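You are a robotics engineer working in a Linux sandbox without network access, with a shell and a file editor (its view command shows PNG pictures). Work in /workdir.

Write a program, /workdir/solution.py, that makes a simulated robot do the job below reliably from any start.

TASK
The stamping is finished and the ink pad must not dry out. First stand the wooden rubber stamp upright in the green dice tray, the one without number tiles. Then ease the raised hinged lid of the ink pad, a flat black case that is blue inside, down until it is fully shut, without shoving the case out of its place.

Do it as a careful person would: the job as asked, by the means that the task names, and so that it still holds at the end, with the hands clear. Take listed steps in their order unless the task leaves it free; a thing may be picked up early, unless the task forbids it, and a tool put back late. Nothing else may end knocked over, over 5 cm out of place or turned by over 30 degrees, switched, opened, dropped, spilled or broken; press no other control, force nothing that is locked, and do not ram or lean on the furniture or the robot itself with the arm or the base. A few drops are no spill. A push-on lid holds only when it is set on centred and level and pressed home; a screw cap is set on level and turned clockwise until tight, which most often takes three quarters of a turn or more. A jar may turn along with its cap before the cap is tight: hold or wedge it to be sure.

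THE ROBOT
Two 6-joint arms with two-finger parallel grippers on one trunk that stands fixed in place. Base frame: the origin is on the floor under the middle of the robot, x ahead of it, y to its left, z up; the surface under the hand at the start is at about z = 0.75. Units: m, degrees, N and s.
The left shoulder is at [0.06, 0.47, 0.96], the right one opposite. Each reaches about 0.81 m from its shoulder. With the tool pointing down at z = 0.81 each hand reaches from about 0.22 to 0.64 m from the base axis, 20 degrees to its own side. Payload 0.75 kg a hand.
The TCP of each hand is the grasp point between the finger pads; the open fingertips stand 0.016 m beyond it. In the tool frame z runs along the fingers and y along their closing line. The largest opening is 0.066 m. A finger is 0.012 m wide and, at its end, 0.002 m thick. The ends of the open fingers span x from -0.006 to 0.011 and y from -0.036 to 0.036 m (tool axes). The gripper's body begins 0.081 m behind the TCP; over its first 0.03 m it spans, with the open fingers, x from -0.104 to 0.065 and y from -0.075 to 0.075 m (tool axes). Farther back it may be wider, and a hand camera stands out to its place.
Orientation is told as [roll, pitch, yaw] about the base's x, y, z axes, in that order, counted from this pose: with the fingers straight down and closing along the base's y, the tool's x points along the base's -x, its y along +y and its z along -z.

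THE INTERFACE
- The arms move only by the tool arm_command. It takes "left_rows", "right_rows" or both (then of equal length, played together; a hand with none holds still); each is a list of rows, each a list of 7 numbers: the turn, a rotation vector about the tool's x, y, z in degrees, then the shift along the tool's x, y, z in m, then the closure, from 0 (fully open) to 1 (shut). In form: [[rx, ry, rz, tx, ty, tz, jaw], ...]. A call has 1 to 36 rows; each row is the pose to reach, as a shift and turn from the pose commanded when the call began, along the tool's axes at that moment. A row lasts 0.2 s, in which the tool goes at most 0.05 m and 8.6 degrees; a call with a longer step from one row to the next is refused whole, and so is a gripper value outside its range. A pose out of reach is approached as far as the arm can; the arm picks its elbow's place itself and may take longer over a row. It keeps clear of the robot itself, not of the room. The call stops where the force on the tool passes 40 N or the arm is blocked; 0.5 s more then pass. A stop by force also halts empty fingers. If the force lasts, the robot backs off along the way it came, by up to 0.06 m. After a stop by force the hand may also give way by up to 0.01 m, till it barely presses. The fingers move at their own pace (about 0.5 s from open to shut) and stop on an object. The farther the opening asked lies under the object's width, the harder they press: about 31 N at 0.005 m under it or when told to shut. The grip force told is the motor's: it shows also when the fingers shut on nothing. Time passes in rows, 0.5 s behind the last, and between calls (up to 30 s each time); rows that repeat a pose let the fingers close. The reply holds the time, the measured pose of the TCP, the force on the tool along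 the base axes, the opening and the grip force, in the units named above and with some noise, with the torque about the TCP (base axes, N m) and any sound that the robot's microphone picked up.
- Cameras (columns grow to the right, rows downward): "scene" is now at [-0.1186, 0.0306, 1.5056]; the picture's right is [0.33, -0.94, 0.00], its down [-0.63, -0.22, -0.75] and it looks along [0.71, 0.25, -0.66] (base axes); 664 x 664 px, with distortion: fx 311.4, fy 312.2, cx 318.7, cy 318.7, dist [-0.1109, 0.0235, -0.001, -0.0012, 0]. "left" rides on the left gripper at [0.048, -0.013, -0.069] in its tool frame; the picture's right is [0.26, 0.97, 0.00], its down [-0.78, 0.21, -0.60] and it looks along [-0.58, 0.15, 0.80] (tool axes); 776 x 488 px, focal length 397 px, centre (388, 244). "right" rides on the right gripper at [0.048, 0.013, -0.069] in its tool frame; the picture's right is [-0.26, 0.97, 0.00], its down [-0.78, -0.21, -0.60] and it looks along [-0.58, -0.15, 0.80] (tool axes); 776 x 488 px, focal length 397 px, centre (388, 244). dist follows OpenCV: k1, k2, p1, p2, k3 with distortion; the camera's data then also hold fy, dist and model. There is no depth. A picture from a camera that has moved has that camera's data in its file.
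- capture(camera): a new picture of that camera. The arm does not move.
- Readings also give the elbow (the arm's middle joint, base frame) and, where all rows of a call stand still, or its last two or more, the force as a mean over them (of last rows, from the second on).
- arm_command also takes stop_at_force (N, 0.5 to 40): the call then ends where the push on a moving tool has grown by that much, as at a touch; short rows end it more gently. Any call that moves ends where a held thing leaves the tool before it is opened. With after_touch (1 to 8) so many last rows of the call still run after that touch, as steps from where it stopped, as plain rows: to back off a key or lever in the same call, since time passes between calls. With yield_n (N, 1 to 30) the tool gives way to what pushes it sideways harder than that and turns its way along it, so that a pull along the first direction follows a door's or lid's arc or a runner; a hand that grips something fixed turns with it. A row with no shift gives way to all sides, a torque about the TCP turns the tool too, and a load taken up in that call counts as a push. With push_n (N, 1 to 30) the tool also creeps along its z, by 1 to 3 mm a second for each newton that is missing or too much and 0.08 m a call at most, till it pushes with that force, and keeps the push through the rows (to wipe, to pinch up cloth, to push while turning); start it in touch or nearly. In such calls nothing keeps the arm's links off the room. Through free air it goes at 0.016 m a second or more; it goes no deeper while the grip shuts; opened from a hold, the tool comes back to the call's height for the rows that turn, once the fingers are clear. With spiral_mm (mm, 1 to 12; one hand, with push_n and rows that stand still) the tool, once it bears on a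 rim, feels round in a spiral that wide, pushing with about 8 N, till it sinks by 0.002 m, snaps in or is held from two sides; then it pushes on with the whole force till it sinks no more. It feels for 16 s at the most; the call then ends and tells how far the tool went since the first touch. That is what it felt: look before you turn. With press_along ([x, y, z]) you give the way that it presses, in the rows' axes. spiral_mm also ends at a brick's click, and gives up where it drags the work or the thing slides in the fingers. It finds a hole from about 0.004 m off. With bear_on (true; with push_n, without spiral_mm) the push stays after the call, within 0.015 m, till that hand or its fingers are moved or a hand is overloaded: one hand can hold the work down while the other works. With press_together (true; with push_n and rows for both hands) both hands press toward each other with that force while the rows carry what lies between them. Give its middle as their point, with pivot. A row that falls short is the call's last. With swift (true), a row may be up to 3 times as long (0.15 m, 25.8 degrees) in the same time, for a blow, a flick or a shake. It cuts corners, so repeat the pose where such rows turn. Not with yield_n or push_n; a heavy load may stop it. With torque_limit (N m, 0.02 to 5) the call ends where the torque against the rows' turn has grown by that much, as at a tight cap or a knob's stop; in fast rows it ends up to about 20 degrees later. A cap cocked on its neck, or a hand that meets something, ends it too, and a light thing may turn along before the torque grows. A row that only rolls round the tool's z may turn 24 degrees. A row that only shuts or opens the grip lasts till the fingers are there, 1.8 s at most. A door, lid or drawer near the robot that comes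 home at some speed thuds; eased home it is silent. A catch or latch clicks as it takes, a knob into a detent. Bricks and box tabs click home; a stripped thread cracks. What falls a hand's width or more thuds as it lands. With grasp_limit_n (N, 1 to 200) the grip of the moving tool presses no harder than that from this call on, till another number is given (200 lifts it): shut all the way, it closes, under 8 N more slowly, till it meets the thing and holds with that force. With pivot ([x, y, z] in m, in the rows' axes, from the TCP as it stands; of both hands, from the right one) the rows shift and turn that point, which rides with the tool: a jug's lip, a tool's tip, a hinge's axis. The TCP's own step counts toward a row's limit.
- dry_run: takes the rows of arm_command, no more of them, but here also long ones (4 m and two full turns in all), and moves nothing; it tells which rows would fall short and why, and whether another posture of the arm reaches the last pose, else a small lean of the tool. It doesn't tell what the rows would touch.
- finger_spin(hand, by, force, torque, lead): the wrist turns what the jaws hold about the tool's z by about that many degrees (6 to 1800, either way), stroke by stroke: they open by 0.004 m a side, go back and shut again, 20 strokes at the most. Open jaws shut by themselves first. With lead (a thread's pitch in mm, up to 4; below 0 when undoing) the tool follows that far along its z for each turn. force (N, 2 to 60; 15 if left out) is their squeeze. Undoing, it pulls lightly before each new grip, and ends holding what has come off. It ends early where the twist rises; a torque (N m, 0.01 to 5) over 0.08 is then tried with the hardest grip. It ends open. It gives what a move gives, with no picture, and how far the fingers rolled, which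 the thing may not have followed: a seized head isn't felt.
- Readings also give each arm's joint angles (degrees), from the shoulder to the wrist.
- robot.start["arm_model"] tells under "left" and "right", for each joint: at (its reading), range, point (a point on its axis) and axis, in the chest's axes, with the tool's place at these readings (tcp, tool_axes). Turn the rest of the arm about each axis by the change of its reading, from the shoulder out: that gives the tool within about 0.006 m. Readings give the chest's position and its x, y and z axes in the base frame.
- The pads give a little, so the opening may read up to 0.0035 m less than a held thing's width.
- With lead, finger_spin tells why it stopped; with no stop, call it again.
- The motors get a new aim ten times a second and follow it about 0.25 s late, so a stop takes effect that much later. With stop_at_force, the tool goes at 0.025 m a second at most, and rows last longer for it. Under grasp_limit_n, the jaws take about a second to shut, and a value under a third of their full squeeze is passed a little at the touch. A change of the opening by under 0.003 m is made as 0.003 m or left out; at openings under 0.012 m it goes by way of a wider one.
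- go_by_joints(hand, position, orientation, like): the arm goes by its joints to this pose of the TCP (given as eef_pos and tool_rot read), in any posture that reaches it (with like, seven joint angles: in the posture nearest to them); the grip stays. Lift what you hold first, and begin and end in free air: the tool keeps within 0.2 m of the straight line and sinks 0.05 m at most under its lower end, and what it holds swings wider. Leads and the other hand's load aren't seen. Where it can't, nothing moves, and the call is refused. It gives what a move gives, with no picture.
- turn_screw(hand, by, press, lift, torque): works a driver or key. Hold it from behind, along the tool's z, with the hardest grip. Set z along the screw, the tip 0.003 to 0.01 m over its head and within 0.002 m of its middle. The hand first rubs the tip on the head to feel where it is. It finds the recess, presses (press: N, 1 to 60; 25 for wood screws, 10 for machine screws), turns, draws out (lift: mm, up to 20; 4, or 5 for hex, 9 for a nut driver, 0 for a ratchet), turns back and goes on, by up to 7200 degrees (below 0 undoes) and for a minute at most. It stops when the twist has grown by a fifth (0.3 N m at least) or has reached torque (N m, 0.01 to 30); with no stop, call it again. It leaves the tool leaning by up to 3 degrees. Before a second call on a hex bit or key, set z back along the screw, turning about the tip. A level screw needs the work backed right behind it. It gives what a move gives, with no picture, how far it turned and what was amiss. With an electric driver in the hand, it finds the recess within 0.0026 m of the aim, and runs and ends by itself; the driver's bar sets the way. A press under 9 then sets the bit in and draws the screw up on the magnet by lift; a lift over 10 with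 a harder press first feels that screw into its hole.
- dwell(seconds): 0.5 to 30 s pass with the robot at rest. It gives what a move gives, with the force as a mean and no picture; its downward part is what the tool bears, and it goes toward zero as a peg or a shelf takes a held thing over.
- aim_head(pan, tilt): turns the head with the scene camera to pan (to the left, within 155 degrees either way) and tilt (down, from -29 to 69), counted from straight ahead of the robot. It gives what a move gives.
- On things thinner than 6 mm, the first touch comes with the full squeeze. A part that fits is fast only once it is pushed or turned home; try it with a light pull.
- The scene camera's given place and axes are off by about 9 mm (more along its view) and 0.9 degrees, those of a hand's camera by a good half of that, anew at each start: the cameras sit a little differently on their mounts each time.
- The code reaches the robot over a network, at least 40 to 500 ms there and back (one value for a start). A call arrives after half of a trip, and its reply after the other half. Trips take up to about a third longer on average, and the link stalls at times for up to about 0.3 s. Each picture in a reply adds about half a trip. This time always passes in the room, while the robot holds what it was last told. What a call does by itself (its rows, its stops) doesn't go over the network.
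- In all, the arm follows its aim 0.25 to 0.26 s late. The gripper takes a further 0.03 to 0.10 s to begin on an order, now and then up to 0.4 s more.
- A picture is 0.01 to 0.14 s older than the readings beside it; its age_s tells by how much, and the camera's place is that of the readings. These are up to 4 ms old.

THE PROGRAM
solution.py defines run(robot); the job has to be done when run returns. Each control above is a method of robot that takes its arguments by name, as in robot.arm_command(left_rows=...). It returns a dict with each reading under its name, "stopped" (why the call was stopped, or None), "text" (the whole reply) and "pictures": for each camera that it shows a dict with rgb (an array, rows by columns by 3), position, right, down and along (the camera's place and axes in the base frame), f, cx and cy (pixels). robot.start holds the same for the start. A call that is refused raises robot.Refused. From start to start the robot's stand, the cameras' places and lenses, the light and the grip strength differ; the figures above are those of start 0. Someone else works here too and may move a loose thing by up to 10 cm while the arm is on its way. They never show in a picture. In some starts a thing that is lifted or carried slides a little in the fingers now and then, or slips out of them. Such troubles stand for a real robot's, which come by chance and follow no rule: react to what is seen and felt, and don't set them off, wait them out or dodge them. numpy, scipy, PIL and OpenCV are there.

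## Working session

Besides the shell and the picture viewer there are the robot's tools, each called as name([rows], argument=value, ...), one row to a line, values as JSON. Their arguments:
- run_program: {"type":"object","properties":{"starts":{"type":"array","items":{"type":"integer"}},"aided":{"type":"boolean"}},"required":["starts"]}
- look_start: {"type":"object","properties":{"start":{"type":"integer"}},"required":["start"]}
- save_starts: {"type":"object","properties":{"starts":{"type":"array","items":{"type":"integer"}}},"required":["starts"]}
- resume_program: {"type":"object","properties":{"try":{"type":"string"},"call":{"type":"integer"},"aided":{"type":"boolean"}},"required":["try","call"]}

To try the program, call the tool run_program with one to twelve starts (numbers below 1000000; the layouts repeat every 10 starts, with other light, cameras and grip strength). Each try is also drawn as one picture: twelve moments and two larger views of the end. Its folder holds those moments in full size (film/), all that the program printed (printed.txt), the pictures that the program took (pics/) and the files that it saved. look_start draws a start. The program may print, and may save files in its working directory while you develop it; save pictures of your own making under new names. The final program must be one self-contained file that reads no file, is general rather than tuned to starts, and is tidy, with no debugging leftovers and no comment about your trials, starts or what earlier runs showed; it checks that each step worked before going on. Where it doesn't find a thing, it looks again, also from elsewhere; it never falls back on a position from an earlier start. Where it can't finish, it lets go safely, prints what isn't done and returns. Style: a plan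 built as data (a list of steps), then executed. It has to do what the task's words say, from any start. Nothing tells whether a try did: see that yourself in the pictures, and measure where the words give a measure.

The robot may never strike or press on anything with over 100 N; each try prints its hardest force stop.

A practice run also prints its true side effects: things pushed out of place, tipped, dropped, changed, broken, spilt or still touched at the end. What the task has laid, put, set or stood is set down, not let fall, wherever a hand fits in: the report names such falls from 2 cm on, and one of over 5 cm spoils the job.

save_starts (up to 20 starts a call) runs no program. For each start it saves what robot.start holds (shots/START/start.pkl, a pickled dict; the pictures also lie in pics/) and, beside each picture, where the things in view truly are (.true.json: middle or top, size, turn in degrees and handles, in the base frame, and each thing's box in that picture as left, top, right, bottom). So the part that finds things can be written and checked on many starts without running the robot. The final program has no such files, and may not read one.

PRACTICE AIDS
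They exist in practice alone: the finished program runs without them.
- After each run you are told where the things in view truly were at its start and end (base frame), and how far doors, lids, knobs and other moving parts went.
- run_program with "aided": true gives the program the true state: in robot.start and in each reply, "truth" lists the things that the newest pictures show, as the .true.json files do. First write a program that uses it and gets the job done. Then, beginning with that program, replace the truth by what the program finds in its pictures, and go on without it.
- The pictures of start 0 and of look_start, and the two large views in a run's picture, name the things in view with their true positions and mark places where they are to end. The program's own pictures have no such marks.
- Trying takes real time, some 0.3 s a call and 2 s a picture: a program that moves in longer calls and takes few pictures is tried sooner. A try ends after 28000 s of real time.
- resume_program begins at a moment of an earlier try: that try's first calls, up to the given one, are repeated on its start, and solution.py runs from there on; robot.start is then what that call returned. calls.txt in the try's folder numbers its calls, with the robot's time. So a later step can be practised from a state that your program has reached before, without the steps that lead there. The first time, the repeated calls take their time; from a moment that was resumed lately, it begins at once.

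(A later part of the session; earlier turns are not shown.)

run_program(starts=[7,8,9,10,11,12,13,14,15,16], aided=true)

```text
start 7: the program ran to its end; ended at 55 s after 23 calls; force stops 0; side effects: none; picture: runs/007_start7/film.png
truly, at the start (base frame, m): rubber stamp middle [0.37, -0.09, 0.801], turned 0.0 degrees; dice tray top [0.4, 0.12, 0.756], turned -2.0 degrees; ink pad lid middle [0.37, -0.036, 0.792], turned to 111.3 degrees (shut 0.0, open 150.0); dice tray middle [0.4, 0.12, 0.769], turned 0.0 degrees; ink pad middle [0.37, -0.09, 0.756], turned 0.0 degrees; blue die middle [0.662, 0.108, 0.759], turned -85.0 degrees; blue die middle [0.661, 0.127, 0.759], turned -82.0 degrees; pen cap middle [0.65, 0.224, 0.756], turned 77.0 degrees; folded card leaf middle [0.651, 0.253, 0.764], turned to 0.6 degrees (shut -50.0, open 120.0); folded card middle [0.658, 0.251, 0.75], turned -104.0 degrees
truly, at the end (base frame, m): rubber stamp middle [0.388, 0.101, 0.795], turned 8.0 degrees; dice tray top [0.4, 0.12, 0.756], turned -2.0 degrees; ink pad lid middle [0.37, -0.036, 0.792], turned to 111.3 degrees (shut 0.0, open 150.0); dice tray middle [0.4, 0.12, 0.769], turned 0.0 degrees; ink pad middle [0.37, -0.09, 0.756], turned 0.0 degrees; blue die middle [0.662, 0.108, 0.759], turned -85.0 degrees; blue die middle [0.661, 0.127, 0.759], turned -82.0 degrees; pen cap middle [0.65, 0.224, 0.756], turned 77.0 degrees; folded card leaf middle [0.651, 0.253, 0.764], turned to 0.6 degrees (shut -50.0, open 120.0); folded card middle [0.658, 0.251, 0.75], turned -104.0 degrees; black sketch pen middle [0.659, 0.281, 0.755], turned 77.0 degrees; playing card middle [0.757, 0.116, 0.771], turned -83.0 degrees; playing card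 middle [0.756, 0.117, 0.757], turned -83.0 degrees; playing card middle [0.756, 0.117, 0.756], turned -83.0 degrees; playing card middle [0.755, 0.117, 0.755], turned -83.0 degrees; playing card middle [0.756, 0.117, 0.755], turned -83.0 degrees
truly, parts that move: ink pad lid turns from 0 (shut) to 150 (open) degrees: 111.3 at the start, 111.3 to 111.3 on the way, 111.3 at the end; folded card leaf turns from -50 (shut) to 120 (open) degrees: 0.6 at the start, 0.6 to 0.6 on the way, 0.6 at the end; card box right tab turns from 90 (shut) to 95 (open) degrees: 80 at the start, 80 to 80 on the way, 80 at the end; card box tongue turns from 0 (shut) to 95 (open) degrees: -7 at the start, -7 to -7 on the way, -7 at the end; card box flap turns from 0 (shut) to 90 (open) degrees: 37 at the start, 37 to 37 on the way, 37 at the end
grip [ 1. -7.  1.] w 0.0282 tilt 1
lift [ 1. -5.  0.] w 0.0282 tilt 2
carry [ 1. -4. -1.] w 0.0282 tilt 2

start 8: the program ran to its end; ended at 57 s after 23 calls; force stops 0; side effects: none; picture: runs/007_start8/film.png
truly, at the start (base frame, m): rubber stamp middle [0.37, -0.04, 0.801], turned 0.0 degrees; dice tray top [0.4, 0.17, 0.756], turned -2.0 degrees; ink pad lid middle [0.37, 0.014, 0.792], turned to 111.3 degrees (shut 0.0, open 150.0); dice tray middle [0.4, 0.17, 0.769], turned 0.0 degrees; ink pad middle [0.37, -0.04, 0.756], turned 0.0 degrees; blue die middle [0.662, 0.158, 0.759], turned -86.0 degrees; blue die middle [0.661, 0.177, 0.759], turned -83.0 degrees; dice tower middle [0.38, -0.51, 0.865], turned -90.0 degrees; pen cap middle [0.651, 0.274, 0.756], turned 77.0 degrees
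truly, at the end (base frame, m): rubber stamp middle [0.381, 0.154, 0.795], turned 9.0 degrees; dice tray top [0.4, 0.17, 0.756], turned -2.0 degrees; ink pad lid middle [0.37, 0.014, 0.792], turned to 111.3 degrees (shut 0.0, open 150.0); dice tray middle [0.4, 0.17, 0.769], turned 0.0 degrees; ink pad middle [0.37, -0.04, 0.756], turned 0.0 degrees; blue die middle [0.662, 0.158, 0.759], turned -86.0 degrees; blue die middle [0.661, 0.177, 0.759], turned -83.0 degrees; pen cap middle [0.651, 0.274, 0.756], turned 77.0 degrees; folded card leaf middle [0.651, 0.303, 0.764], turned to 0.6 degrees (shut -50.0, open 120.0); folded card middle [0.658, 0.301, 0.75], turned -104.0 degrees; black sketch pen middle [0.659, 0.331, 0.755], turned 77.0 degrees; playing card middle [0.756, 0.166, 0.77], turned -83.0 degrees; playing card middle [0.757, 0.166, 0.771], turned -83.0 degrees; playing card middle [0.756, 0.166, 0.769], turned -83.0 degrees; playing card middle [0.756, 0.166, 0.769], turned -83.0 degrees; playing card middle [0.757, 0.166, 0.77], turned -83.0 degrees
truly, parts that move: ink pad lid turns from 0 (shut) to 150 (open) degrees: 111.3 at the start, 111.3 to 111.3 on the way, 111.3 at the end; card box right tab turns from 90 (shut) to 95 (open) degrees: 80 at the start, 80 to 80 on the way, 80 at the end; card box tongue turns from 0 (shut) to 95 (open) degrees: -7 at the start, -7 to -7 on the way, -7 at the end; folded card leaf turns from -50 (shut) to 120 (open) degrees: 0.6 at the start, 0.6 to 0.6 on the way, 0.6 at the end
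grip [ 1.  2. -0.] w 0.0279 tilt 0
lift [ 0.  2. -1.] w 0.0276 tilt 2
carry [ 1.  2. -1.] w 0.0279 tilt 0

start 9: the program ran to its end; ended at 58 s after 23 calls; force stops 0; side effects: none; picture: runs/007_start9/film.png
truly, at the start (base frame, m): rubber stamp middle [0.32, -0.09, 0.801], turned 0.0 degrees; dice tray top [0.35, 0.12, 0.756], turned -2.0 degrees; ink pad lid middle [0.32, -0.036, 0.792], turned to 111.3 degrees (shut 0.0, open 150.0); dice tray middle [0.35, 0.12, 0.769], turned 0.0 degrees; ink pad middle [0.32, -0.09, 0.756], turned 0.0 degrees; dice tower middle [0.33, -0.56, 0.865], turned -90.0 degrees; blue die middle [0.611, 0.127, 0.759], turned -82.0 degrees; blue die middle [0.612, 0.108, 0.759], turned -85.0 degrees; pen cap middle [0.6, 0.224, 0.756], turned 77.0 degrees; folded card leaf middle [0.601, 0.253, 0.764], turned to 0.6 degrees (shut -50.0, open 120.0); folded card middle [0.608, 0.251, 0.75], turned -104.0 degrees; black sketch pen middle [0.609, 0.281, 0.755], turned 77.0 degrees; card box right tab middle [0.674, -0.156, 0.76], turned to 80.0 degrees (shut 90.0, open 95.0); playing card middle [0.707, 0.116, 0.771], turned -83.0 degrees; playing card middle [0.706, 0.116, 0.77], turned -83.0 degrees; playing card middle [0.706, 0.117, 0.765], turned -83.0 degrees
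truly, at the end (base frame, m): rubber stamp middle [0.34, 0.099, 0.795], turned 6.0 degrees; dice tray top [0.35, 0.12, 0.756], turned -2.0 degrees; ink pad lid middle [0.32, -0.036, 0.792], turned to 111.3 degrees (shut 0.0, open 150.0); dice tray middle [0.35, 0.12, 0.769], turned 0.0 degrees; ink pad middle [0.32, -0.09, 0.756], turned 0.0 degrees; blue die middle [0.612, 0.108, 0.759], turned -85.0 degrees; blue die middle [0.611, 0.127, 0.759], turned -82.0 degrees; pen cap middle [0.6, 0.224, 0.756], turned 77.0 degrees; folded card leaf middle [0.601, 0.253, 0.764], turned to 0.6 degrees (shut -50.0, open 120.0); folded card middle [0.608, 0.251, 0.75], turned -104.0 degrees; black sketch pen middle [0.609, 0.281, 0.755], turned 77.0 degrees; playing card middle [0.706, 0.116, 0.77], turned -83.0 degrees; playing card middle [0.707, 0.116, 0.771], turned -83.0 degrees; playing card middle [0.706, 0.117, 0.765], turned -83.0 degrees; card box tongue middle [0.694, -0.136, 0.769], turned to -7.0 degrees (shut 0.0, open 95.0)
truly, parts that move: ink pad lid turns from 0 (shut) to 150 (open) degrees: 111.3 at the start, 111.3 to 111.3 on the way, 111.3 at the end; folded card leaf turns from -50 (shut) to 120 (open) degrees: 0.6 at the start, 0.6 to 0.6 on the way, 0.6 at the end; card box right tab turns from 90 (shut) to 95 (open) degrees: 80 at the start, 80 to 80 on the way, 80 at the end; card box tongue turns from 0 (shut) to 95 (open) degrees: -7 at the start, -7 to -7 on the way, -7 at the end; card box flap turns from 0 (shut) to 90 (open) degrees: 37 at the start, 37 to 37 on the way, 37 at the end
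grip [ 2. -8. -0.] w 0.0277 tilt 2
lift [ 3. -6. -1.] w 0.0277 tilt 2
carry [ 2. -6. -3.] w 0.0277 tilt 2

start 10: the program ran to its end; ended at 57 s after 23 calls; force stops 0; side effects: none; picture: runs/007_start10/film.png
truly, at the start (base frame, m): rubber stamp middle [0.37, -0.04, 0.801], turned 0.0 degrees; dice tray top [0.4, 0.17, 0.756], turned -2.0 degrees; ink pad lid middle [0.37, 0.014, 0.792], turned to 111.3 degrees (shut 0.0, open 150.0); ink pad middle [0.37, -0.04, 0.756], turned 0.0 degrees; dice tray middle [0.4, 0.17, 0.769], turned 0.0 degrees; dice tower middle [0.38, -0.51, 0.865], turned -90.0 degrees
truly, at the end (base frame, m): rubber stamp middle [0.377, 0.156, 0.795], turned 7.0 degrees; dice tray top [0.4, 0.17, 0.756], turned -2.0 degrees; ink pad lid middle [0.37, 0.014, 0.792], turned to 111.3 degrees (shut 0.0, open 150.0); dice tray middle [0.4, 0.17, 0.769], turned 0.0 degrees; ink pad middle [0.37, -0.04, 0.756], turned 0.0 degrees; blue die middle [0.662, 0.158, 0.759], turned -86.0 degrees; blue die middle [0.661, 0.177, 0.759], turned -83.0 degrees; pen cap middle [0.651, 0.274, 0.756], turned 77.0 degrees; folded card leaf middle [0.651, 0.303, 0.764], turned to 0.6 degrees (shut -50.0, open 120.0); folded card middle [0.658, 0.301, 0.75], turned -104.0 degrees; black sketch pen middle [0.659, 0.331, 0.755], turned 77.0 degrees; playing card middle [0.757, 0.166, 0.771], turned -83.0 degrees; playing card middle [0.755, 0.167, 0.761], turned -83.0 degrees; playing card middle [0.756, 0.166, 0.764], turned -83.0 degrees; playing card middle [0.756, 0.167, 0.762], turned -83.0 degrees; playing card middle [0.755, 0.167, 0.761], turned -83.0 degrees
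truly, parts that move: ink pad lid turns from 0 (shut) to 150 (open) degrees: 111.3 at the start, 111.3 to 111.3 on the way, 111.3 at the end; card box right tab turns from 90 (shut) to 95 (open) degrees: 80 at the start, 80 to 80 on the way, 80 at the end; card box tongue turns from 0 (shut) to 95 (open) degrees: -7 at the start, -7 to -7 on the way, -7 at the end; card box flap turns from 0 (shut) to 90 (open) degrees: 37 at the start, 37 to 37 on the way, 37 at the end; folded card leaf turns from -50 (shut) to 120 (open) degrees: 0.6 at the start, 0.6 to 0.6 on the way, 0.6 at the end
grip [1. 7. 1.] w 0.0276 tilt 0
lift [1. 5. 1.] w 0.0276 tilt 2
carry [1. 5. 1.] w 0.0276 tilt 0

start 11: the program ran to its end; ended at 56 s after 25 calls; force stops 0; side effects: none; picture: runs/007_start11/film.png
truly, at the start (base frame, m): rubber stamp middle [0.32, -0.09, 0.801], turned 0.0 degrees; dice tray top [0.35, 0.12, 0.756], turned -2.0 degrees; ink pad lid middle [0.32, -0.036, 0.792], turned to 111.3 degrees (shut 0.0, open 150.0); dice tray middle [0.35, 0.12, 0.769], turned 0.0 degrees; blue die middle [0.611, 0.127, 0.759], turned -82.0 degrees; blue die middle [0.612, 0.108, 0.759], turned -85.0 degrees; pen cap middle [0.6, 0.224, 0.756], turned 77.0 degrees; folded card leaf middle [0.601, 0.253, 0.764], turned to 0.6 degrees (shut -50.0, open 120.0); dice tower middle [0.33, -0.56, 0.865], turned -90.0 degrees; folded card middle [0.608, 0.251, 0.75], turned -104.0 degrees; ink pad middle [0.32, -0.09, 0.756], turned 0.0 degrees; black sketch pen middle [0.609, 0.281, 0.755], turned 77.0 degrees; playing card middle [0.707, 0.116, 0.771], turned -83.0 degrees; playing card middle [0.706, 0.116, 0.77], turned -83.0 degrees; playing card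 middle [0.706, 0.116, 0.769], turned -83.0 degrees; playing card middle [0.706, 0.116, 0.766], turned -83.0 degrees
truly, at the end (base frame, m): rubber stamp middle [0.312, -0.077, 0.801], turned 3.0 degrees; dice tray top [0.35, 0.12, 0.756], turned -2.0 degrees; ink pad lid middle [0.32, -0.036, 0.792], turned to 111.4 degrees (shut 0.0, open 150.0); dice tray middle [0.35, 0.12, 0.769], turned 0.0 degrees; ink pad middle [0.32, -0.09, 0.756], turned 0.0 degrees; blue die middle [0.612, 0.108, 0.759], turned -85.0 degrees; blue die middle [0.611, 0.127, 0.759], turned -82.0 degrees; pen cap middle [0.6, 0.224, 0.756], turned 77.0 degrees; folded card leaf middle [0.601, 0.253, 0.764], turned to 0.6 degrees (shut -50.0, open 120.0); folded card middle [0.608, 0.251, 0.75], turned -104.0 degrees; black sketch pen middle [0.609, 0.281, 0.755], turned 77.0 degrees; playing card middle [0.706, 0.116, 0.77], turned -83.0 degrees; playing card middle [0.707, 0.116, 0.771], turned -83.0 degrees; playing card middle [0.706, 0.116, 0.769], turned -83.0 degrees; playing card middle [0.706, 0.116, 0.769], turned -83.0 degrees; playing card middle [0.707, 0.116, 0.77], turned -83.0 degrees
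truly, parts that move: ink pad lid turns from 0 (shut) to 150 (open) degrees: 111.3 at the start, 111.3 to 111.4 on the way, 111.4 at the end; folded card leaf turns from -50 (shut) to 120 (open) degrees: 0.6 at the start, 0.6 to 0.6 on the way, 0.6 at the end; card box tongue turns from 0 (shut) to 95 (open) degrees: -7 at the start, -7 to -7 on the way, -7 at the end; card box flap turns from 0 (shut) to 90 (open) degrees: 37 at the start, 37 to 37 on the way, 37 at the end
grip [ 1.  9. -0.] w 0.0298 tilt 0
  # lift rubber stamp ([0.312, -0.077, 0.801], 3.0, 0)
  ! lift stopped in row 8 (right hand): the held thing left the tool; the commanded pose is now the measured one None 0.0
right joints allow a turn about the tool's z of: [170.0, -180.0]
chest position: [0.0, -0.0001, 0.9599]
chest axes: [[1.0, 0.0, 0.0], [0.0, 1.0, 0.0], [0.0, 0.0, 1.0]]
head pan, tilt: [-0.1, 55.1]
stopped in row 8 (right hand): the held thing left the tool; the commanded pose is now the measured one
lift [17. 15. 42.] w 0.0 tilt 0
carry [193. -57. -13.] w 0.0 tilt 0

start 12: the program ran to its end; ended at 54 s after 23 calls; force stops 0; side effects: none; picture: runs/007_start12/film.png
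truly, at the start (base frame, m): rubber stamp middle [0.37, -0.14, 0.801], turned 0.0 degrees; dice tray top [0.4, 0.07, 0.756], turned -2.0 degrees; ink pad lid middle [0.37, -0.086, 0.792], turned to 111.3 degrees (shut 0.0, open 150.0); dice tray middle [0.4, 0.07, 0.769], turned 0.0 degrees; ink pad middle [0.37, -0.14, 0.756], turned 0.0 degrees; dice tower middle [0.38, -0.61, 0.865], turned -90.0 degrees; card box right tab middle [0.724, -0.206, 0.76], turned to 80.0 degrees (shut 90.0, open 95.0); card box tongue middle [0.744, -0.186, 0.769], turned to -7.0 degrees (shut 0.0, open 95.0); card box flap middle [0.743, -0.185, 0.758], turned to 37.0 degrees (shut 0.0, open 90.0); blue die middle [0.661, 0.077, 0.759], turned -83.0 degrees; card box middle [0.774, -0.227, 0.76], turned -144.0 degrees; blue die middle [0.662, 0.058, 0.759], turned -86.0 degrees; pen cap middle [0.65, 0.174, 0.756], turned 77.0 degrees; folded card leaf middle [0.651, 0.203, 0.764], turned to 0.6 degrees (shut -50.0, open 120.0); folded card middle [0.658, 0.201, 0.75], turned -104.0 degrees; black sketch pen middle [0.659, 0.231, 0.755], turned 77.0 degrees
truly, at the end (base frame, m): rubber stamp middle [0.376, 0.06, 0.795], turned 11.0 degrees; dice tray top [0.4, 0.07, 0.756], turned -2.0 degrees; ink pad lid middle [0.37, -0.086, 0.792], turned to 111.4 degrees (shut 0.0, open 150.0); dice tray middle [0.4, 0.07, 0.769], turned 0.0 degrees; ink pad middle [0.37, -0.14, 0.756], turned 0.0 degrees; blue die middle [0.662, 0.058, 0.759], turned -86.0 degrees; blue die middle [0.661, 0.077, 0.759], turned -83.0 degrees; pen cap middle [0.65, 0.174, 0.756], turned 77.0 degrees; folded card leaf middle [0.651, 0.203, 0.764], turned to 0.6 degrees (shut -50.0, open 120.0); folded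 card middle [0.658, 0.201, 0.75], turned -104.0 degrees; black sketch pen middle [0.659, 0.231, 0.755], turned 77.0 degrees; playing card middle [0.756, 0.066, 0.77], turned -83.0 degrees; playing card middle [0.757, 0.066, 0.771], turned -83.0 degrees; playing card middle [0.756, 0.066, 0.769], turned -83.0 degrees; playing card middle [0.757, 0.066, 0.771], turned -83.0 degrees; playing card middle [0.756, 0.066, 0.765], turned -83.0 degrees
truly, parts that move: ink pad lid turns from 0 (shut) to 150 (open) degrees: 111.3 at the start, 111.3 to 111.4 on the way, 111.4 at the end; card box right tab turns from 90 (shut) to 95 (open) degrees: 80 at the start, 80 to 80 on the way, 80 at the end; card box tongue turns from 0 (shut) to 95 (open) degrees: -7 at the start, -7 to -7 on the way, -7 at the end; card box flap turns from 0 (shut) to 90 (open) degrees: 37 at the start, 37 to 37 on the way, 37 at the end; folded card leaf turns from -50 (shut) to 120 (open) degrees: 0.6 at the start, 0.6 to 0.6 on the way, 0.6 at the end
grip [ 2.  9. -1.] w 0.0267 tilt 0
lift [3. 6. 1.] w 0.0275 tilt 3
carry [ 3.  6. -0.] w 0.0275 tilt 3

start 13: the program ran to its end; ended at 57 s after 23 calls; force stops 0; side effects: none; picture: runs/007_start13/film.png
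truly, at the start (base frame, m): rubber stamp middle [0.37, -0.09, 0.801], turned 0.0 degrees; dice tray top [0.4, 0.12, 0.756], turned -2.0 degrees; ink pad lid middle [0.37, -0.036, 0.792], turned to 111.3 degrees (shut 0.0, open 150.0); ink pad middle [0.37, -0.09, 0.756], turned 0.0 degrees; dice tray middle [0.4, 0.12, 0.769], turned 0.0 degrees; blue die middle [0.661, 0.127, 0.759], turned -83.0 degrees; blue die middle [0.662, 0.108, 0.759], turned -86.0 degrees; dice tower middle [0.38, -0.56, 0.865], turned -90.0 degrees; card box right tab middle [0.724, -0.156, 0.76], turned to 80.0 degrees (shut 90.0, open 95.0); pen cap middle [0.651, 0.224, 0.756], turned 77.0 degrees; folded card leaf middle [0.651, 0.253, 0.764], turned to 0.6 degrees (shut -50.0, open 120.0); card box tongue middle [0.744, -0.136, 0.769], turned to -7.0 degrees (shut 0.0, open 95.0)
truly, at the end (base frame, m): rubber stamp middle [0.381, 0.105, 0.795], turned 11.0 degrees; dice tray top [0.4, 0.12, 0.756], turned -2.0 degrees; ink pad lid middle [0.37, -0.036, 0.792], turned to 111.4 degrees (shut 0.0, open 150.0); dice tray middle [0.4, 0.12, 0.769], turned 0.0 degrees; ink pad middle [0.37, -0.09, 0.756], turned 0.0 degrees; blue die middle [0.662, 0.108, 0.759], turned -86.0 degrees; blue die middle [0.661, 0.127, 0.759], turned -83.0 degrees; pen cap middle [0.651, 0.224, 0.756], turned 77.0 degrees; folded card leaf middle [0.651, 0.253, 0.764], turned to 0.6 degrees (shut -50.0, open 120.0); black sketch pen middle [0.659, 0.281, 0.755], turned 77.0 degrees; playing card middle [0.757, 0.116, 0.771], turned -83.0 degrees; playing card middle [0.757, 0.116, 0.771], turned -83.0 degrees; playing card middle [0.756, 0.116, 0.765], turned -83.0 degrees; playing card middle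 [0.756, 0.116, 0.766], turned -83.0 degrees; playing card middle [0.756, 0.116, 0.762], turned -83.0 degrees; playing card middle [0.756, 0.117, 0.763], turned -83.0 degrees
truly, parts that move: ink pad lid turns from 0 (shut) to 150 (open) degrees: 111.3 at the start, 111.3 to 111.4 on the way, 111.4 at the end; card box right tab turns from 90 (shut) to 95 (open) degrees: 80 at the start, 80 to 80 on the way, 80 at the end; folded card leaf turns from -50 (shut) to 120 (open) degrees: 0.6 at the start, 0.6 to 0.6 on the way, 0.6 at the end; card box tongue turns from 0 (shut) to 95 (open) degrees: -7 at the start, -7 to -7 on the way, -7 at the end
grip [ 0.  1. -0.] w 0.0285 tilt 1
lift [ 1.  2. -0.] w 0.0285 tilt 2
carry [ 0.  2. -2.] w 0.0282 tilt 1

start 14: the program ran to its end; ended at 54 s after 23 calls; force stops 0; side effects: none; picture: runs/007_start14/film.png
truly, at the start (base frame, m): rubber stamp middle [0.37, -0.04, 0.801], turned 0.0 degrees; dice tray top [0.4, 0.17, 0.756], turned -2.0 degrees; ink pad lid middle [0.37, 0.014, 0.792], turned to 111.3 degrees (shut 0.0, open 150.0); ink pad middle [0.37, -0.04, 0.756], turned 0.0 degrees; dice tray middle [0.4, 0.17, 0.769], turned 0.0 degrees; dice tower middle [0.38, -0.51, 0.865], turned -90.0 degrees; card box right tab middle [0.724, -0.106, 0.76], turned to 80.0 degrees (shut 90.0, open 95.0); card box tongue middle [0.744, -0.086, 0.769], turned to -7.0 degrees (shut 0.0, open 95.0); card box flap middle [0.743, -0.085, 0.758], turned to 37.0 degrees (shut 0.0, open 90.0); card box middle [0.774, -0.127, 0.76], turned -144.0 degrees; blue die middle [0.662, 0.158, 0.759], turned -86.0 degrees; blue die middle [0.661, 0.177, 0.759], turned -83.0 degrees
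truly, at the end (base frame, m): rubber stamp middle [0.378, 0.153, 0.795], turned 10.0 degrees; dice tray top [0.4, 0.17, 0.756], turned -2.0 degrees; ink pad lid middle [0.37, 0.014, 0.792], turned to 111.4 degrees (shut 0.0, open 150.0); dice tray middle [0.4, 0.17, 0.769], turned 0.0 degrees; ink pad middle [0.37, -0.04, 0.756], turned 0.0 degrees; blue die middle [0.662, 0.158, 0.759], turned -86.0 degrees; blue die middle [0.661, 0.177, 0.759], turned -83.0 degrees; pen cap middle [0.651, 0.274, 0.756], turned 77.0 degrees; folded card leaf middle [0.651, 0.303, 0.764], turned to 0.6 degrees (shut -50.0, open 120.0); black sketch pen middle [0.659, 0.331, 0.755], turned 77.0 degrees; playing card middle [0.756, 0.166, 0.77], turned -83.0 degrees; playing card middle [0.757, 0.166, 0.771], turned -83.0 degrees; playing card middle [0.756, 0.166, 0.769], turned -83.0 degrees; playing card middle [0.756, 0.166, 0.769], turned -83.0 degrees; playing card middle [0.757, 0.166, 0.77], turned -83.0 degrees; playing card middle [0.757, 0.166, 0.771], turned -83.0 degrees
truly, parts that move: ink pad lid turns from 0 (shut) to 150 (open) degrees: 111.3 at the start, 111.3 to 111.4 on the way, 111.4 at the end; card box right tab turns from 90 (shut) to 95 (open) degrees: 80 at the start, 80 to 80 on the way, 80 at the end; card box tongue turns from 0 (shut) to 95 (open) degrees: -7 at the start, -7 to -7 on the way, -7 at the end; card box flap turns from 0 (shut) to 90 (open) degrees: 37 at the start, 37 to 37 on the way, 37 at the end; folded card leaf turns from -50 (shut) to 120 (open) degrees: 0.6 at the start, 0.6 to 0.6 on the way, 0.6 at the end
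grip [1. 6. 1.] w 0.0272 tilt 0
lift [1. 4. 1.] w 0.0272 tilt 1
carry [0. 2. 1.] w 0.0272 tilt 1

start 15: the program ran to its end; ended at 54 s after 23 calls; force stops 0; side effects: none; picture: runs/007_start15/film.png
truly, at the start (base frame, m): rubber stamp middle [0.32, -0.09, 0.801], turned 0.0 degrees; dice tray top [0.35, 0.12, 0.756], turned -2.0 degrees; ink pad lid middle [0.32, -0.036, 0.792], turned to 111.3 degrees (shut 0.0, open 150.0); dice tray middle [0.35, 0.12, 0.769], turned 0.0 degrees; ink pad middle [0.32, -0.09, 0.756], turned 0.0 degrees; blue die middle [0.612, 0.108, 0.759], turned -86.0 degrees; blue die middle [0.611, 0.127, 0.759], turned -83.0 degrees; pen cap middle [0.601, 0.224, 0.756], turned 77.0 degrees; folded card leaf middle [0.601, 0.253, 0.764], turned to 0.6 degrees (shut -50.0, open 120.0); folded card middle [0.608, 0.251, 0.75], turned -104.0 degrees; dice tower middle [0.33, -0.56, 0.865], turned -90.0 degrees; black sketch pen middle [0.609, 0.281, 0.755], turned 77.0 degrees; card box right tab middle [0.674, -0.156, 0.76], turned to 80.0 degrees (shut 90.0, open 95.0); playing card middle [0.707, 0.116, 0.771], turned -83.0 degrees; playing card middle [0.706, 0.116, 0.77], turned -83.0 degrees; playing card middle [0.706, 0.116, 0.765], turned -83.0 degrees
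truly, at the end (base frame, m): rubber stamp middle [0.331, 0.105, 0.795], turned 9.0 degrees; dice tray top [0.35, 0.12, 0.756], turned -2.0 degrees; ink pad lid middle [0.32, -0.036, 0.792], turned to 111.3 degrees (shut 0.0, open 150.0); dice tray middle [0.35, 0.12, 0.769], turned 0.0 degrees; ink pad middle [0.32, -0.09, 0.756], turned 0.0 degrees; blue die middle [0.612, 0.108, 0.759], turned -86.0 degrees; blue die middle [0.611, 0.127, 0.759], turned -83.0 degrees; pen cap middle [0.601, 0.224, 0.756], turned 77.0 degrees; folded card leaf middle [0.601, 0.253, 0.764], turned to 0.6 degrees (shut -50.0, open 120.0); folded card middle [0.608, 0.251, 0.75], turned -104.0 degrees; black sketch pen middle [0.609, 0.281, 0.755], turned 77.0 degrees; playing card middle [0.706, 0.116, 0.77], turned -83.0 degrees; playing card middle [0.707, 0.116, 0.771], turned -83.0 degrees; playing card middle [0.706, 0.116, 0.765], turned -83.0 degrees; playing card middle [0.705, 0.117, 0.761], turned -83.0 degrees; playing card middle [0.705, 0.117, 0.761], turned -83.0 degrees
truly, parts that move: ink pad lid turns from 0 (shut) to 150 (open) degrees: 111.3 at the start, 111.3 to 111.3 on the way, 111.3 at the end; folded card leaf turns from -50 (shut) to 120 (open) degrees: 0.6 at the start, 0.6 to 0.6 on the way, 0.6 at the end; card box right tab turns from 90 (shut) to 95 (open) degrees: 80 at the start, 80 to 80 on the way, 80 at the end; card box tongue turns from 0 (shut) to 95 (open) degrees: -7 at the start, -7 to -7 on the way, -7 at the end; card box flap turns from 0 (shut) to 90 (open) degrees: 37 at the start, 37 to 37 on the way, 37 at the end
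grip [ 2.  2. -1.] w 0.0296 tilt 0
lift [2. 4. 0.] w 0.0296 tilt 1
carry [ 0.  5. -0.] w 0.0296 tilt 1

start 16: the program ran to its end; ended at 61 s after 23 calls; force stops 0; side effects: none; picture: runs/007_start16/film.png
truly, at the start (base frame, m): rubber stamp middle [0.37, -0.14, 0.801], turned 0.0 degrees; dice tray top [0.4, 0.07, 0.756], turned -2.0 degrees; ink pad lid middle [0.37, -0.086, 0.792], turned to 111.3 degrees (shut 0.0, open 150.0); dice tray middle [0.4, 0.07, 0.769], turned 0.0 degrees; ink pad middle [0.37, -0.14, 0.756], turned 0.0 degrees; dice tower middle [0.38, -0.61, 0.865], turned -90.0 degrees; blue die middle [0.662, 0.058, 0.759], turned -85.0 degrees; blue die middle [0.661, 0.077, 0.759], turned -82.0 degrees; pen cap middle [0.65, 0.174, 0.756], turned 77.0 degrees; folded card leaf middle [0.651, 0.203, 0.764], turned to 0.6 degrees (shut -50.0, open 120.0); card box right tab middle [0.724, -0.206, 0.76], turned to 80.0 degrees (shut 90.0, open 95.0); folded card middle [0.658, 0.201, 0.75], turned -104.0 degrees; card box tongue middle [0.744, -0.186, 0.769], turned to -7.0 degrees (shut 0.0, open 95.0); card box flap middle [0.743, -0.185, 0.758], turned to 37.0 degrees (shut 0.0, open 90.0); black sketch pen middle [0.659, 0.231, 0.755], turned 77.0 degrees
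truly, at the end (base frame, m): rubber stamp middle [0.387, 0.051, 0.795], turned 9.0 degrees; dice tray top [0.4, 0.07, 0.756], turned -2.0 degrees; ink pad lid middle [0.37, -0.086, 0.792], turned to 111.3 degrees (shut 0.0, open 150.0); dice tray middle [0.4, 0.07, 0.769], turned 0.0 degrees; ink pad middle [0.37, -0.14, 0.756], turned 0.0 degrees; blue die middle [0.662, 0.058, 0.759], turned -85.0 degrees; blue die middle [0.661, 0.077, 0.759], turned -82.0 degrees; pen cap middle [0.65, 0.174, 0.756], turned 77.0 degrees; folded card leaf middle [0.651, 0.203, 0.764], turned to 0.6 degrees (shut -50.0, open 120.0); folded card middle [0.658, 0.201, 0.75], turned -104.0 degrees; black sketch pen middle [0.659, 0.231, 0.755], turned 77.0 degrees; playing card middle [0.757, 0.066, 0.771], turned -83.0 degrees; card box tongue middle [0.744, -0.186, 0.769], turned to -7.0 degrees (shut 0.0, open 95.0); card box flap middle [0.743, -0.185, 0.758], turned to 37.0 degrees (shut 0.0, open 90.0); white die middle [0.485, 0.695, 0.758], turned -40.0 degrees
truly, parts that move: ink pad lid turns from 0 (shut) to 150 (open) degrees: 111.3 at the start, 111.3 to 111.3 on the way, 111.3 at the end; folded card leaf turns from -50 (shut) to 120 (open) degrees: 0.6 at the start, 0.6 to 0.6 on the way, 0.6 at the end; card box right tab turns from 90 (shut) to 95 (open) degrees: 80 at the start, 80 to 80 on the way, 80 at the end; card box tongue turns from 0 (shut) to 95 (open) degrees: -7 at the start, -7 to -7 on the way, -7 at the end; card box flap turns from 0 (shut) to 90 (open) degrees: 37 at the start, 37 to 37 on the way, 37 at the end
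grip [ 2. -7. -1.] w 0.0282 tilt 2
lift [ 2. -3. -2.] w 0.0282 tilt 2
carry [ 2. -2. -1.] w 0.0282 tilt 3
```

```bash
cd /workdir && ls && cat exp/lib.py && cat exp/vis.py
```

```text
__pycache__
a1.py
a2.py
a3.py
exp
fing.pkl
mont.py
pics
runs
shots
solution.py
start0
summ.py
view
import numpy as np, pickle, cv2
from scipy.spatial.transform import Rotation as Rot
np.set_printoptions(precision=4, suppress=True, linewidth=160)
R0 = np.diag([-1., 1., -1.])
SH = {'left': np.array([.06, .47, .96]), 'right': np.array([.06, -.47, .96])}
def toolR(rpy): return Rot.from_euler('xyz', rpy, degrees=True).as_matrix() @ R0
def aimR(az, tilt, roll=0):
    return (Rot.from_euler('z', az, degrees=True) * Rot.from_euler('y', -tilt, degrees=True)).as_matrix() @ R0 @ Rot.from_euler('z', roll, degrees=True).as_matrix()
class Bot:
    def __init__(s, robot):
        s.r = robot; s.last = robot.start; s.log = []; s.truth = robot.start.get('truth')
        s.cmd = {h: s.pose(h) for h in SH}; s.jaw = {h: 0. for h in SH}
    def pose(s, h): return np.array(s.last[h + '_eef_pos']), toolR(s.last[h + '_tool_rot'])
    def note(s, rep, tag):
        if 'left_eef_pos' in rep: s.last = rep
        if rep.get('truth'): s.truth = rep['truth']
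        s.log.append((tag, rep)); return rep
    def path(s, h, poses, jaw=None, hold=0, tag='', **kw):
        p0, R = s.cmd[h]
        if jaw is not None: s.jaw[h] = jaw
        rows = [list(Rot.from_matrix(R.T @ Rk).as_rotvec(degrees=True)) + list(R.T @ (pk - p0)) + [s.jaw[h]] for pk, Rk in poses]
        rows = [[float(v) for v in r] for r in rows]
        rows += [rows[-1]] * hold
        rep = s.note(s.r.arm_command(**{h + '_rows': rows}, **kw), tag)
        s.cmd[h] = poses[-1]
        p, Rm = s.pose(h)
        print(tag, 't', rep['clock'], 'cmd', poses[-1][0], 'err mm', np.round((p - poses[-1][0]) * 1e3, 1), 'rot', np.round(Rot.from_matrix(Rm @ poses[-1][1].T).as_rotvec(degrees=True), 1), 'F', rep[h + '_wrist_force'], 'w', rep[h + '_gripper_width'], 'stop', rep['stopped'], list(rep['pictures']))
        if rep['stopped']: s.cmd[h] = s.pose(h); print(rep['text'][:400])
        return rep
    def move(s, h, p=None, R=None, step=.03, astep=6, **kw):
        p0, Ra = s.cmd[h]
        p = p0 if p is None else np.array(p, float); R = Ra if R is None else R
        rv = Rot.from_matrix(R @ Ra.T).as_rotvec()
        n = int(max(1, np.ceil(np.linalg.norm(p - p0) / step), np.ceil(np.degrees(np.linalg.norm(rv)) / astep)))
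        n = min(n, 36 - kw.get('hold', 0))
        return s.path(h, [(p0 + (p - p0) * k / n, Rot.from_rotvec(rv * k / n).as_matrix() @ Ra) for k in range(1, n + 1)], **kw)
    def cap(s, c, tag=''): return s.note(s.r.capture(camera=c), tag or 'cap ' + c)
    def thing(s, name, key='centre'):
        t = s.truth['things'] if isinstance(s.truth, dict) else s.truth
        return [x for x in t if x['name'] == name and key in x][0]
    def save(s): pickle.dump(s.log, open('log.pkl', 'wb'))
def glide(b, h, p, R, tag='', n=2, hold=1, gain=1., jaw=None, quiet=False):
    pm, Rm = b.pose(h); pc, Rc = b.cmd[h]
    pt, Rt = getattr(b, 'aim', {}).get(h, (pm, Rm))
    dp = (p - pt) + gain * (pt - pm)
    rv = Rot.from_matrix(R @ Rt.T).as_rotvec() + gain * Rot.from_matrix(Rt @ Rm.T).as_rotvec()
    import io, contextlib
    with contextlib.redirect_stdout(io.StringIO()):
        rep = b.path(h, [(pc + dp * k / n, Rot.from_rotvec(rv * k / n).as_matrix() @ Rc) for k in range(1, n + 1)], hold=hold, jaw=jaw, tag=tag)
    b.aim = {h: (p, R)}
    pm, Rm = b.pose(h)
    if not quiet:
        print(tag, 'off', np.round((pm - p) * 1e3, 1), np.round(Rot.from_matrix(Rm @ R.T).as_rotvec(degrees=True), 1), 'w', rep[h + '_gripper_width'], 'lid', b.thing('ink pad lid')['now'], b.thing('ink pad')['centre'][:2], b.thing('ink pad')['yaw'], rep.get('heard', ''), rep['stopped'] or '')
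    return rep
import numpy as np, cv2, pickle
from scipy.spatial.transform import Rotation as Rot
from scipy.optimize import least_squares
from scipy.ndimage import map_coordinates
np.set_printoptions(precision=4, suppress=True, linewidth=170)
def rv(v): return Rot.from_rotvec(v).as_matrix()
class Cam:
    def __init__(s, pic):
        s.p = np.array(pic['position'], float); s.R = Rot.from_matrix(np.array([pic['right'], pic['down'], pic['along']]).T).as_matrix()
        s.f = np.array([pic['f'], pic.get('fy', pic['f'])]); s.c = np.array([pic['cx'], pic['cy']]); s.dist = np.array(pic.get('dist', np.zeros(5)), float)
        s.rgb = pic['rgb']
    def proj(s, P, p=None, R=None):
        X = (np.asarray(P) - (s.p if p is None else p)) @ (s.R if R is None else R)
        x = X[..., :2] / np.maximum(X[..., 2:], 1e-3)
        if s.dist.any():
            k1, k2, p1, p2, k3 = s.dist; r2 = (x ** 2).sum(-1, keepdims=True); a, b = x[..., :1], x[..., 1:]
            x = x * (1 + k1 * r2 + k2 * r2 ** 2 + k3 * r2 ** 3) + np.concatenate([2 * p1 * a * b + p2 * (r2 + 2 * a * a), p1 * (r2 + 2 * b * b) + 2 * p2 * a * b], -1)
        return x * s.f + s.c
def logs(rgb): return np.log(cv2.GaussianBlur(rgb.astype(np.float32), (0, 0), .8) + 8)
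def grey(rgb):
    L = logs(rgb); return -np.clip(L.max(2) - L.min(2), .12, .45)
def blue(rgb):
    L = logs(rgb); return np.clip(L[..., 2] - np.maximum(L[..., 0], L[..., 1]), .1, .7)
def green(rgb):
    L = logs(rgb); return np.clip(L[..., 1] - L[..., 0], -.1, .5)
def sample(F, xy): return map_coordinates(F, [xy[..., 1], xy[..., 0]], order=1, mode='nearest')
def outline(poly, n, closed=True):
    poly = np.asarray(poly, float); A = poly if closed else poly[:-1]; B = np.roll(poly, -1, 0)[:len(A)]
    n = np.broadcast_to(n, len(A))
    P = np.vstack([a + (b - a) * np.linspace(.08, .92, k)[:, None] for a, b, k in zip(A, B, n)])
    T = np.vstack([np.tile((b - a) / np.linalg.norm(b - a), (k, 1)) for a, b, k in zip(A, B, n)])
    return P, T
def snap(F, xy, nrm, reach):
    s = np.arange(-reach - 1, reach + 1.01, .5); tang = nrm[:, ::-1] * [1, -1]
    prof = np.mean([sample(F, xy[:, None] + s[:, None] * nrm[:, None] + t * tang[:, None]) for t in (-2, -1, 0, 1, 2)], 0)
    g = prof[:, :-4] - prof[:, 4:]; s = s[2:-2]
    k = np.argmax(g * (1 - .3 * (s / reach) ** 2), 1)
    w = np.clip(g - .5 * g[np.arange(len(g)), k][:, None], 0, None) * (np.abs(s - s[k][:, None]) <= 2.5)
    off = (w * s).sum(1) / np.maximum(w.sum(1), 1e-9)
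    H, W = F.shape; ok = (xy > 3).all(1) & (xy < [W - 4, H - 4]).all(1)
    return xy + off[:, None] * nrm, g[np.arange(len(g)), k] * ok
def finger_outline(g):
    out = []
    for side in (-1, 1):
        y = side * g / 2
        near = np.array([.0086, y + side * .0022, .016]); t0 = np.array([.0086, y, .016]); t1 = np.array([-.0009, y, .016])
        for a, b, n in [(near + np.array([.225, side * .359, -1]) * .026, near, 14), (t0, t1, 8), (t1, t1 + np.array([-.314, side * .074, -1]) * .04, 16)]:
            P, T = outline([a, b], n, False); out.append((P, T * side))
    return np.vstack([o[0] for o in out]), np.vstack([o[1] for o in out])
def pr(c, P, T, p, R):
    xy = c.proj(P, p, R); t = c.proj(P + 1e-4 * T, p, R) - xy; t /= np.linalg.norm(t, axis=1)[:, None]
    return xy, t[:, ::-1] * [-1, 1]
def neutral(rgb):
    L = logs(rgb); C = L - L.mean(2, keepdims=True)
    own = np.median(np.vstack([C[330:400, 150:200].reshape(-1, 3), C[230:300, 640:720].reshape(-1, 3)]), 0)
    return -np.minimum(np.linalg.norm(C - own, axis=2), .3)
def calibrate(pics, p0, R0_, g):
    c = Cam(pics[0]); F = np.mean([neutral(p['rgb']) for p in pics], 0)
    P, T = finger_outline(g); xy, n = pr(c, P, T, p0, R0_); Fb = cv2.GaussianBlur(F, (0, 0), 2)
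    grid = np.stack(np.meshgrid(*[np.arange(-.011, .0111, .001)] * 3), -1).reshape(-1, 3)
    XY = c.proj(P[None] - grid[:, None], p0, R0_)
    x = np.r_[grid[(sample(Fb, XY - 4 * n) - sample(Fb, XY + 4 * n)).mean(1).argmax()], 0, 0, 0]
    for reach in (8, 5, 3):
        xy, n = pr(c, P, T, p0 + x[:3], rv(x[3:]) @ R0_); q, w = snap(F, xy, n, reach); w = w > .03
        r = least_squares(lambda x: np.r_[((c.proj(P, p0 + x[:3], rv(x[3:]) @ R0_) - q) * n).sum(1) * w / .6, x / [.005, .005, .005, .005, .005, .005]], x, loss='soft_l1', x_scale=.001); x = r.x
    return p0 + x[:3], rv(x[3:]) @ R0_, x, np.mean(w & (np.abs(r.fun[:len(P)]) * .6 < 1))
def load(run):
    L = pickle.load(open(f'runs/{run}/log.pkl', 'rb')); out = []; last = None
    for tag, r in L:
        if 'clock' in r: last = r
        for cam, pic in r['pictures'].items():
            out.append(dict(tag=tag, cam=cam, pic=pic, rep=last, truth={(t['name'] + ('top' if 'top' in t else '')): t for t in r.get('truth', [])}))
    return out
```

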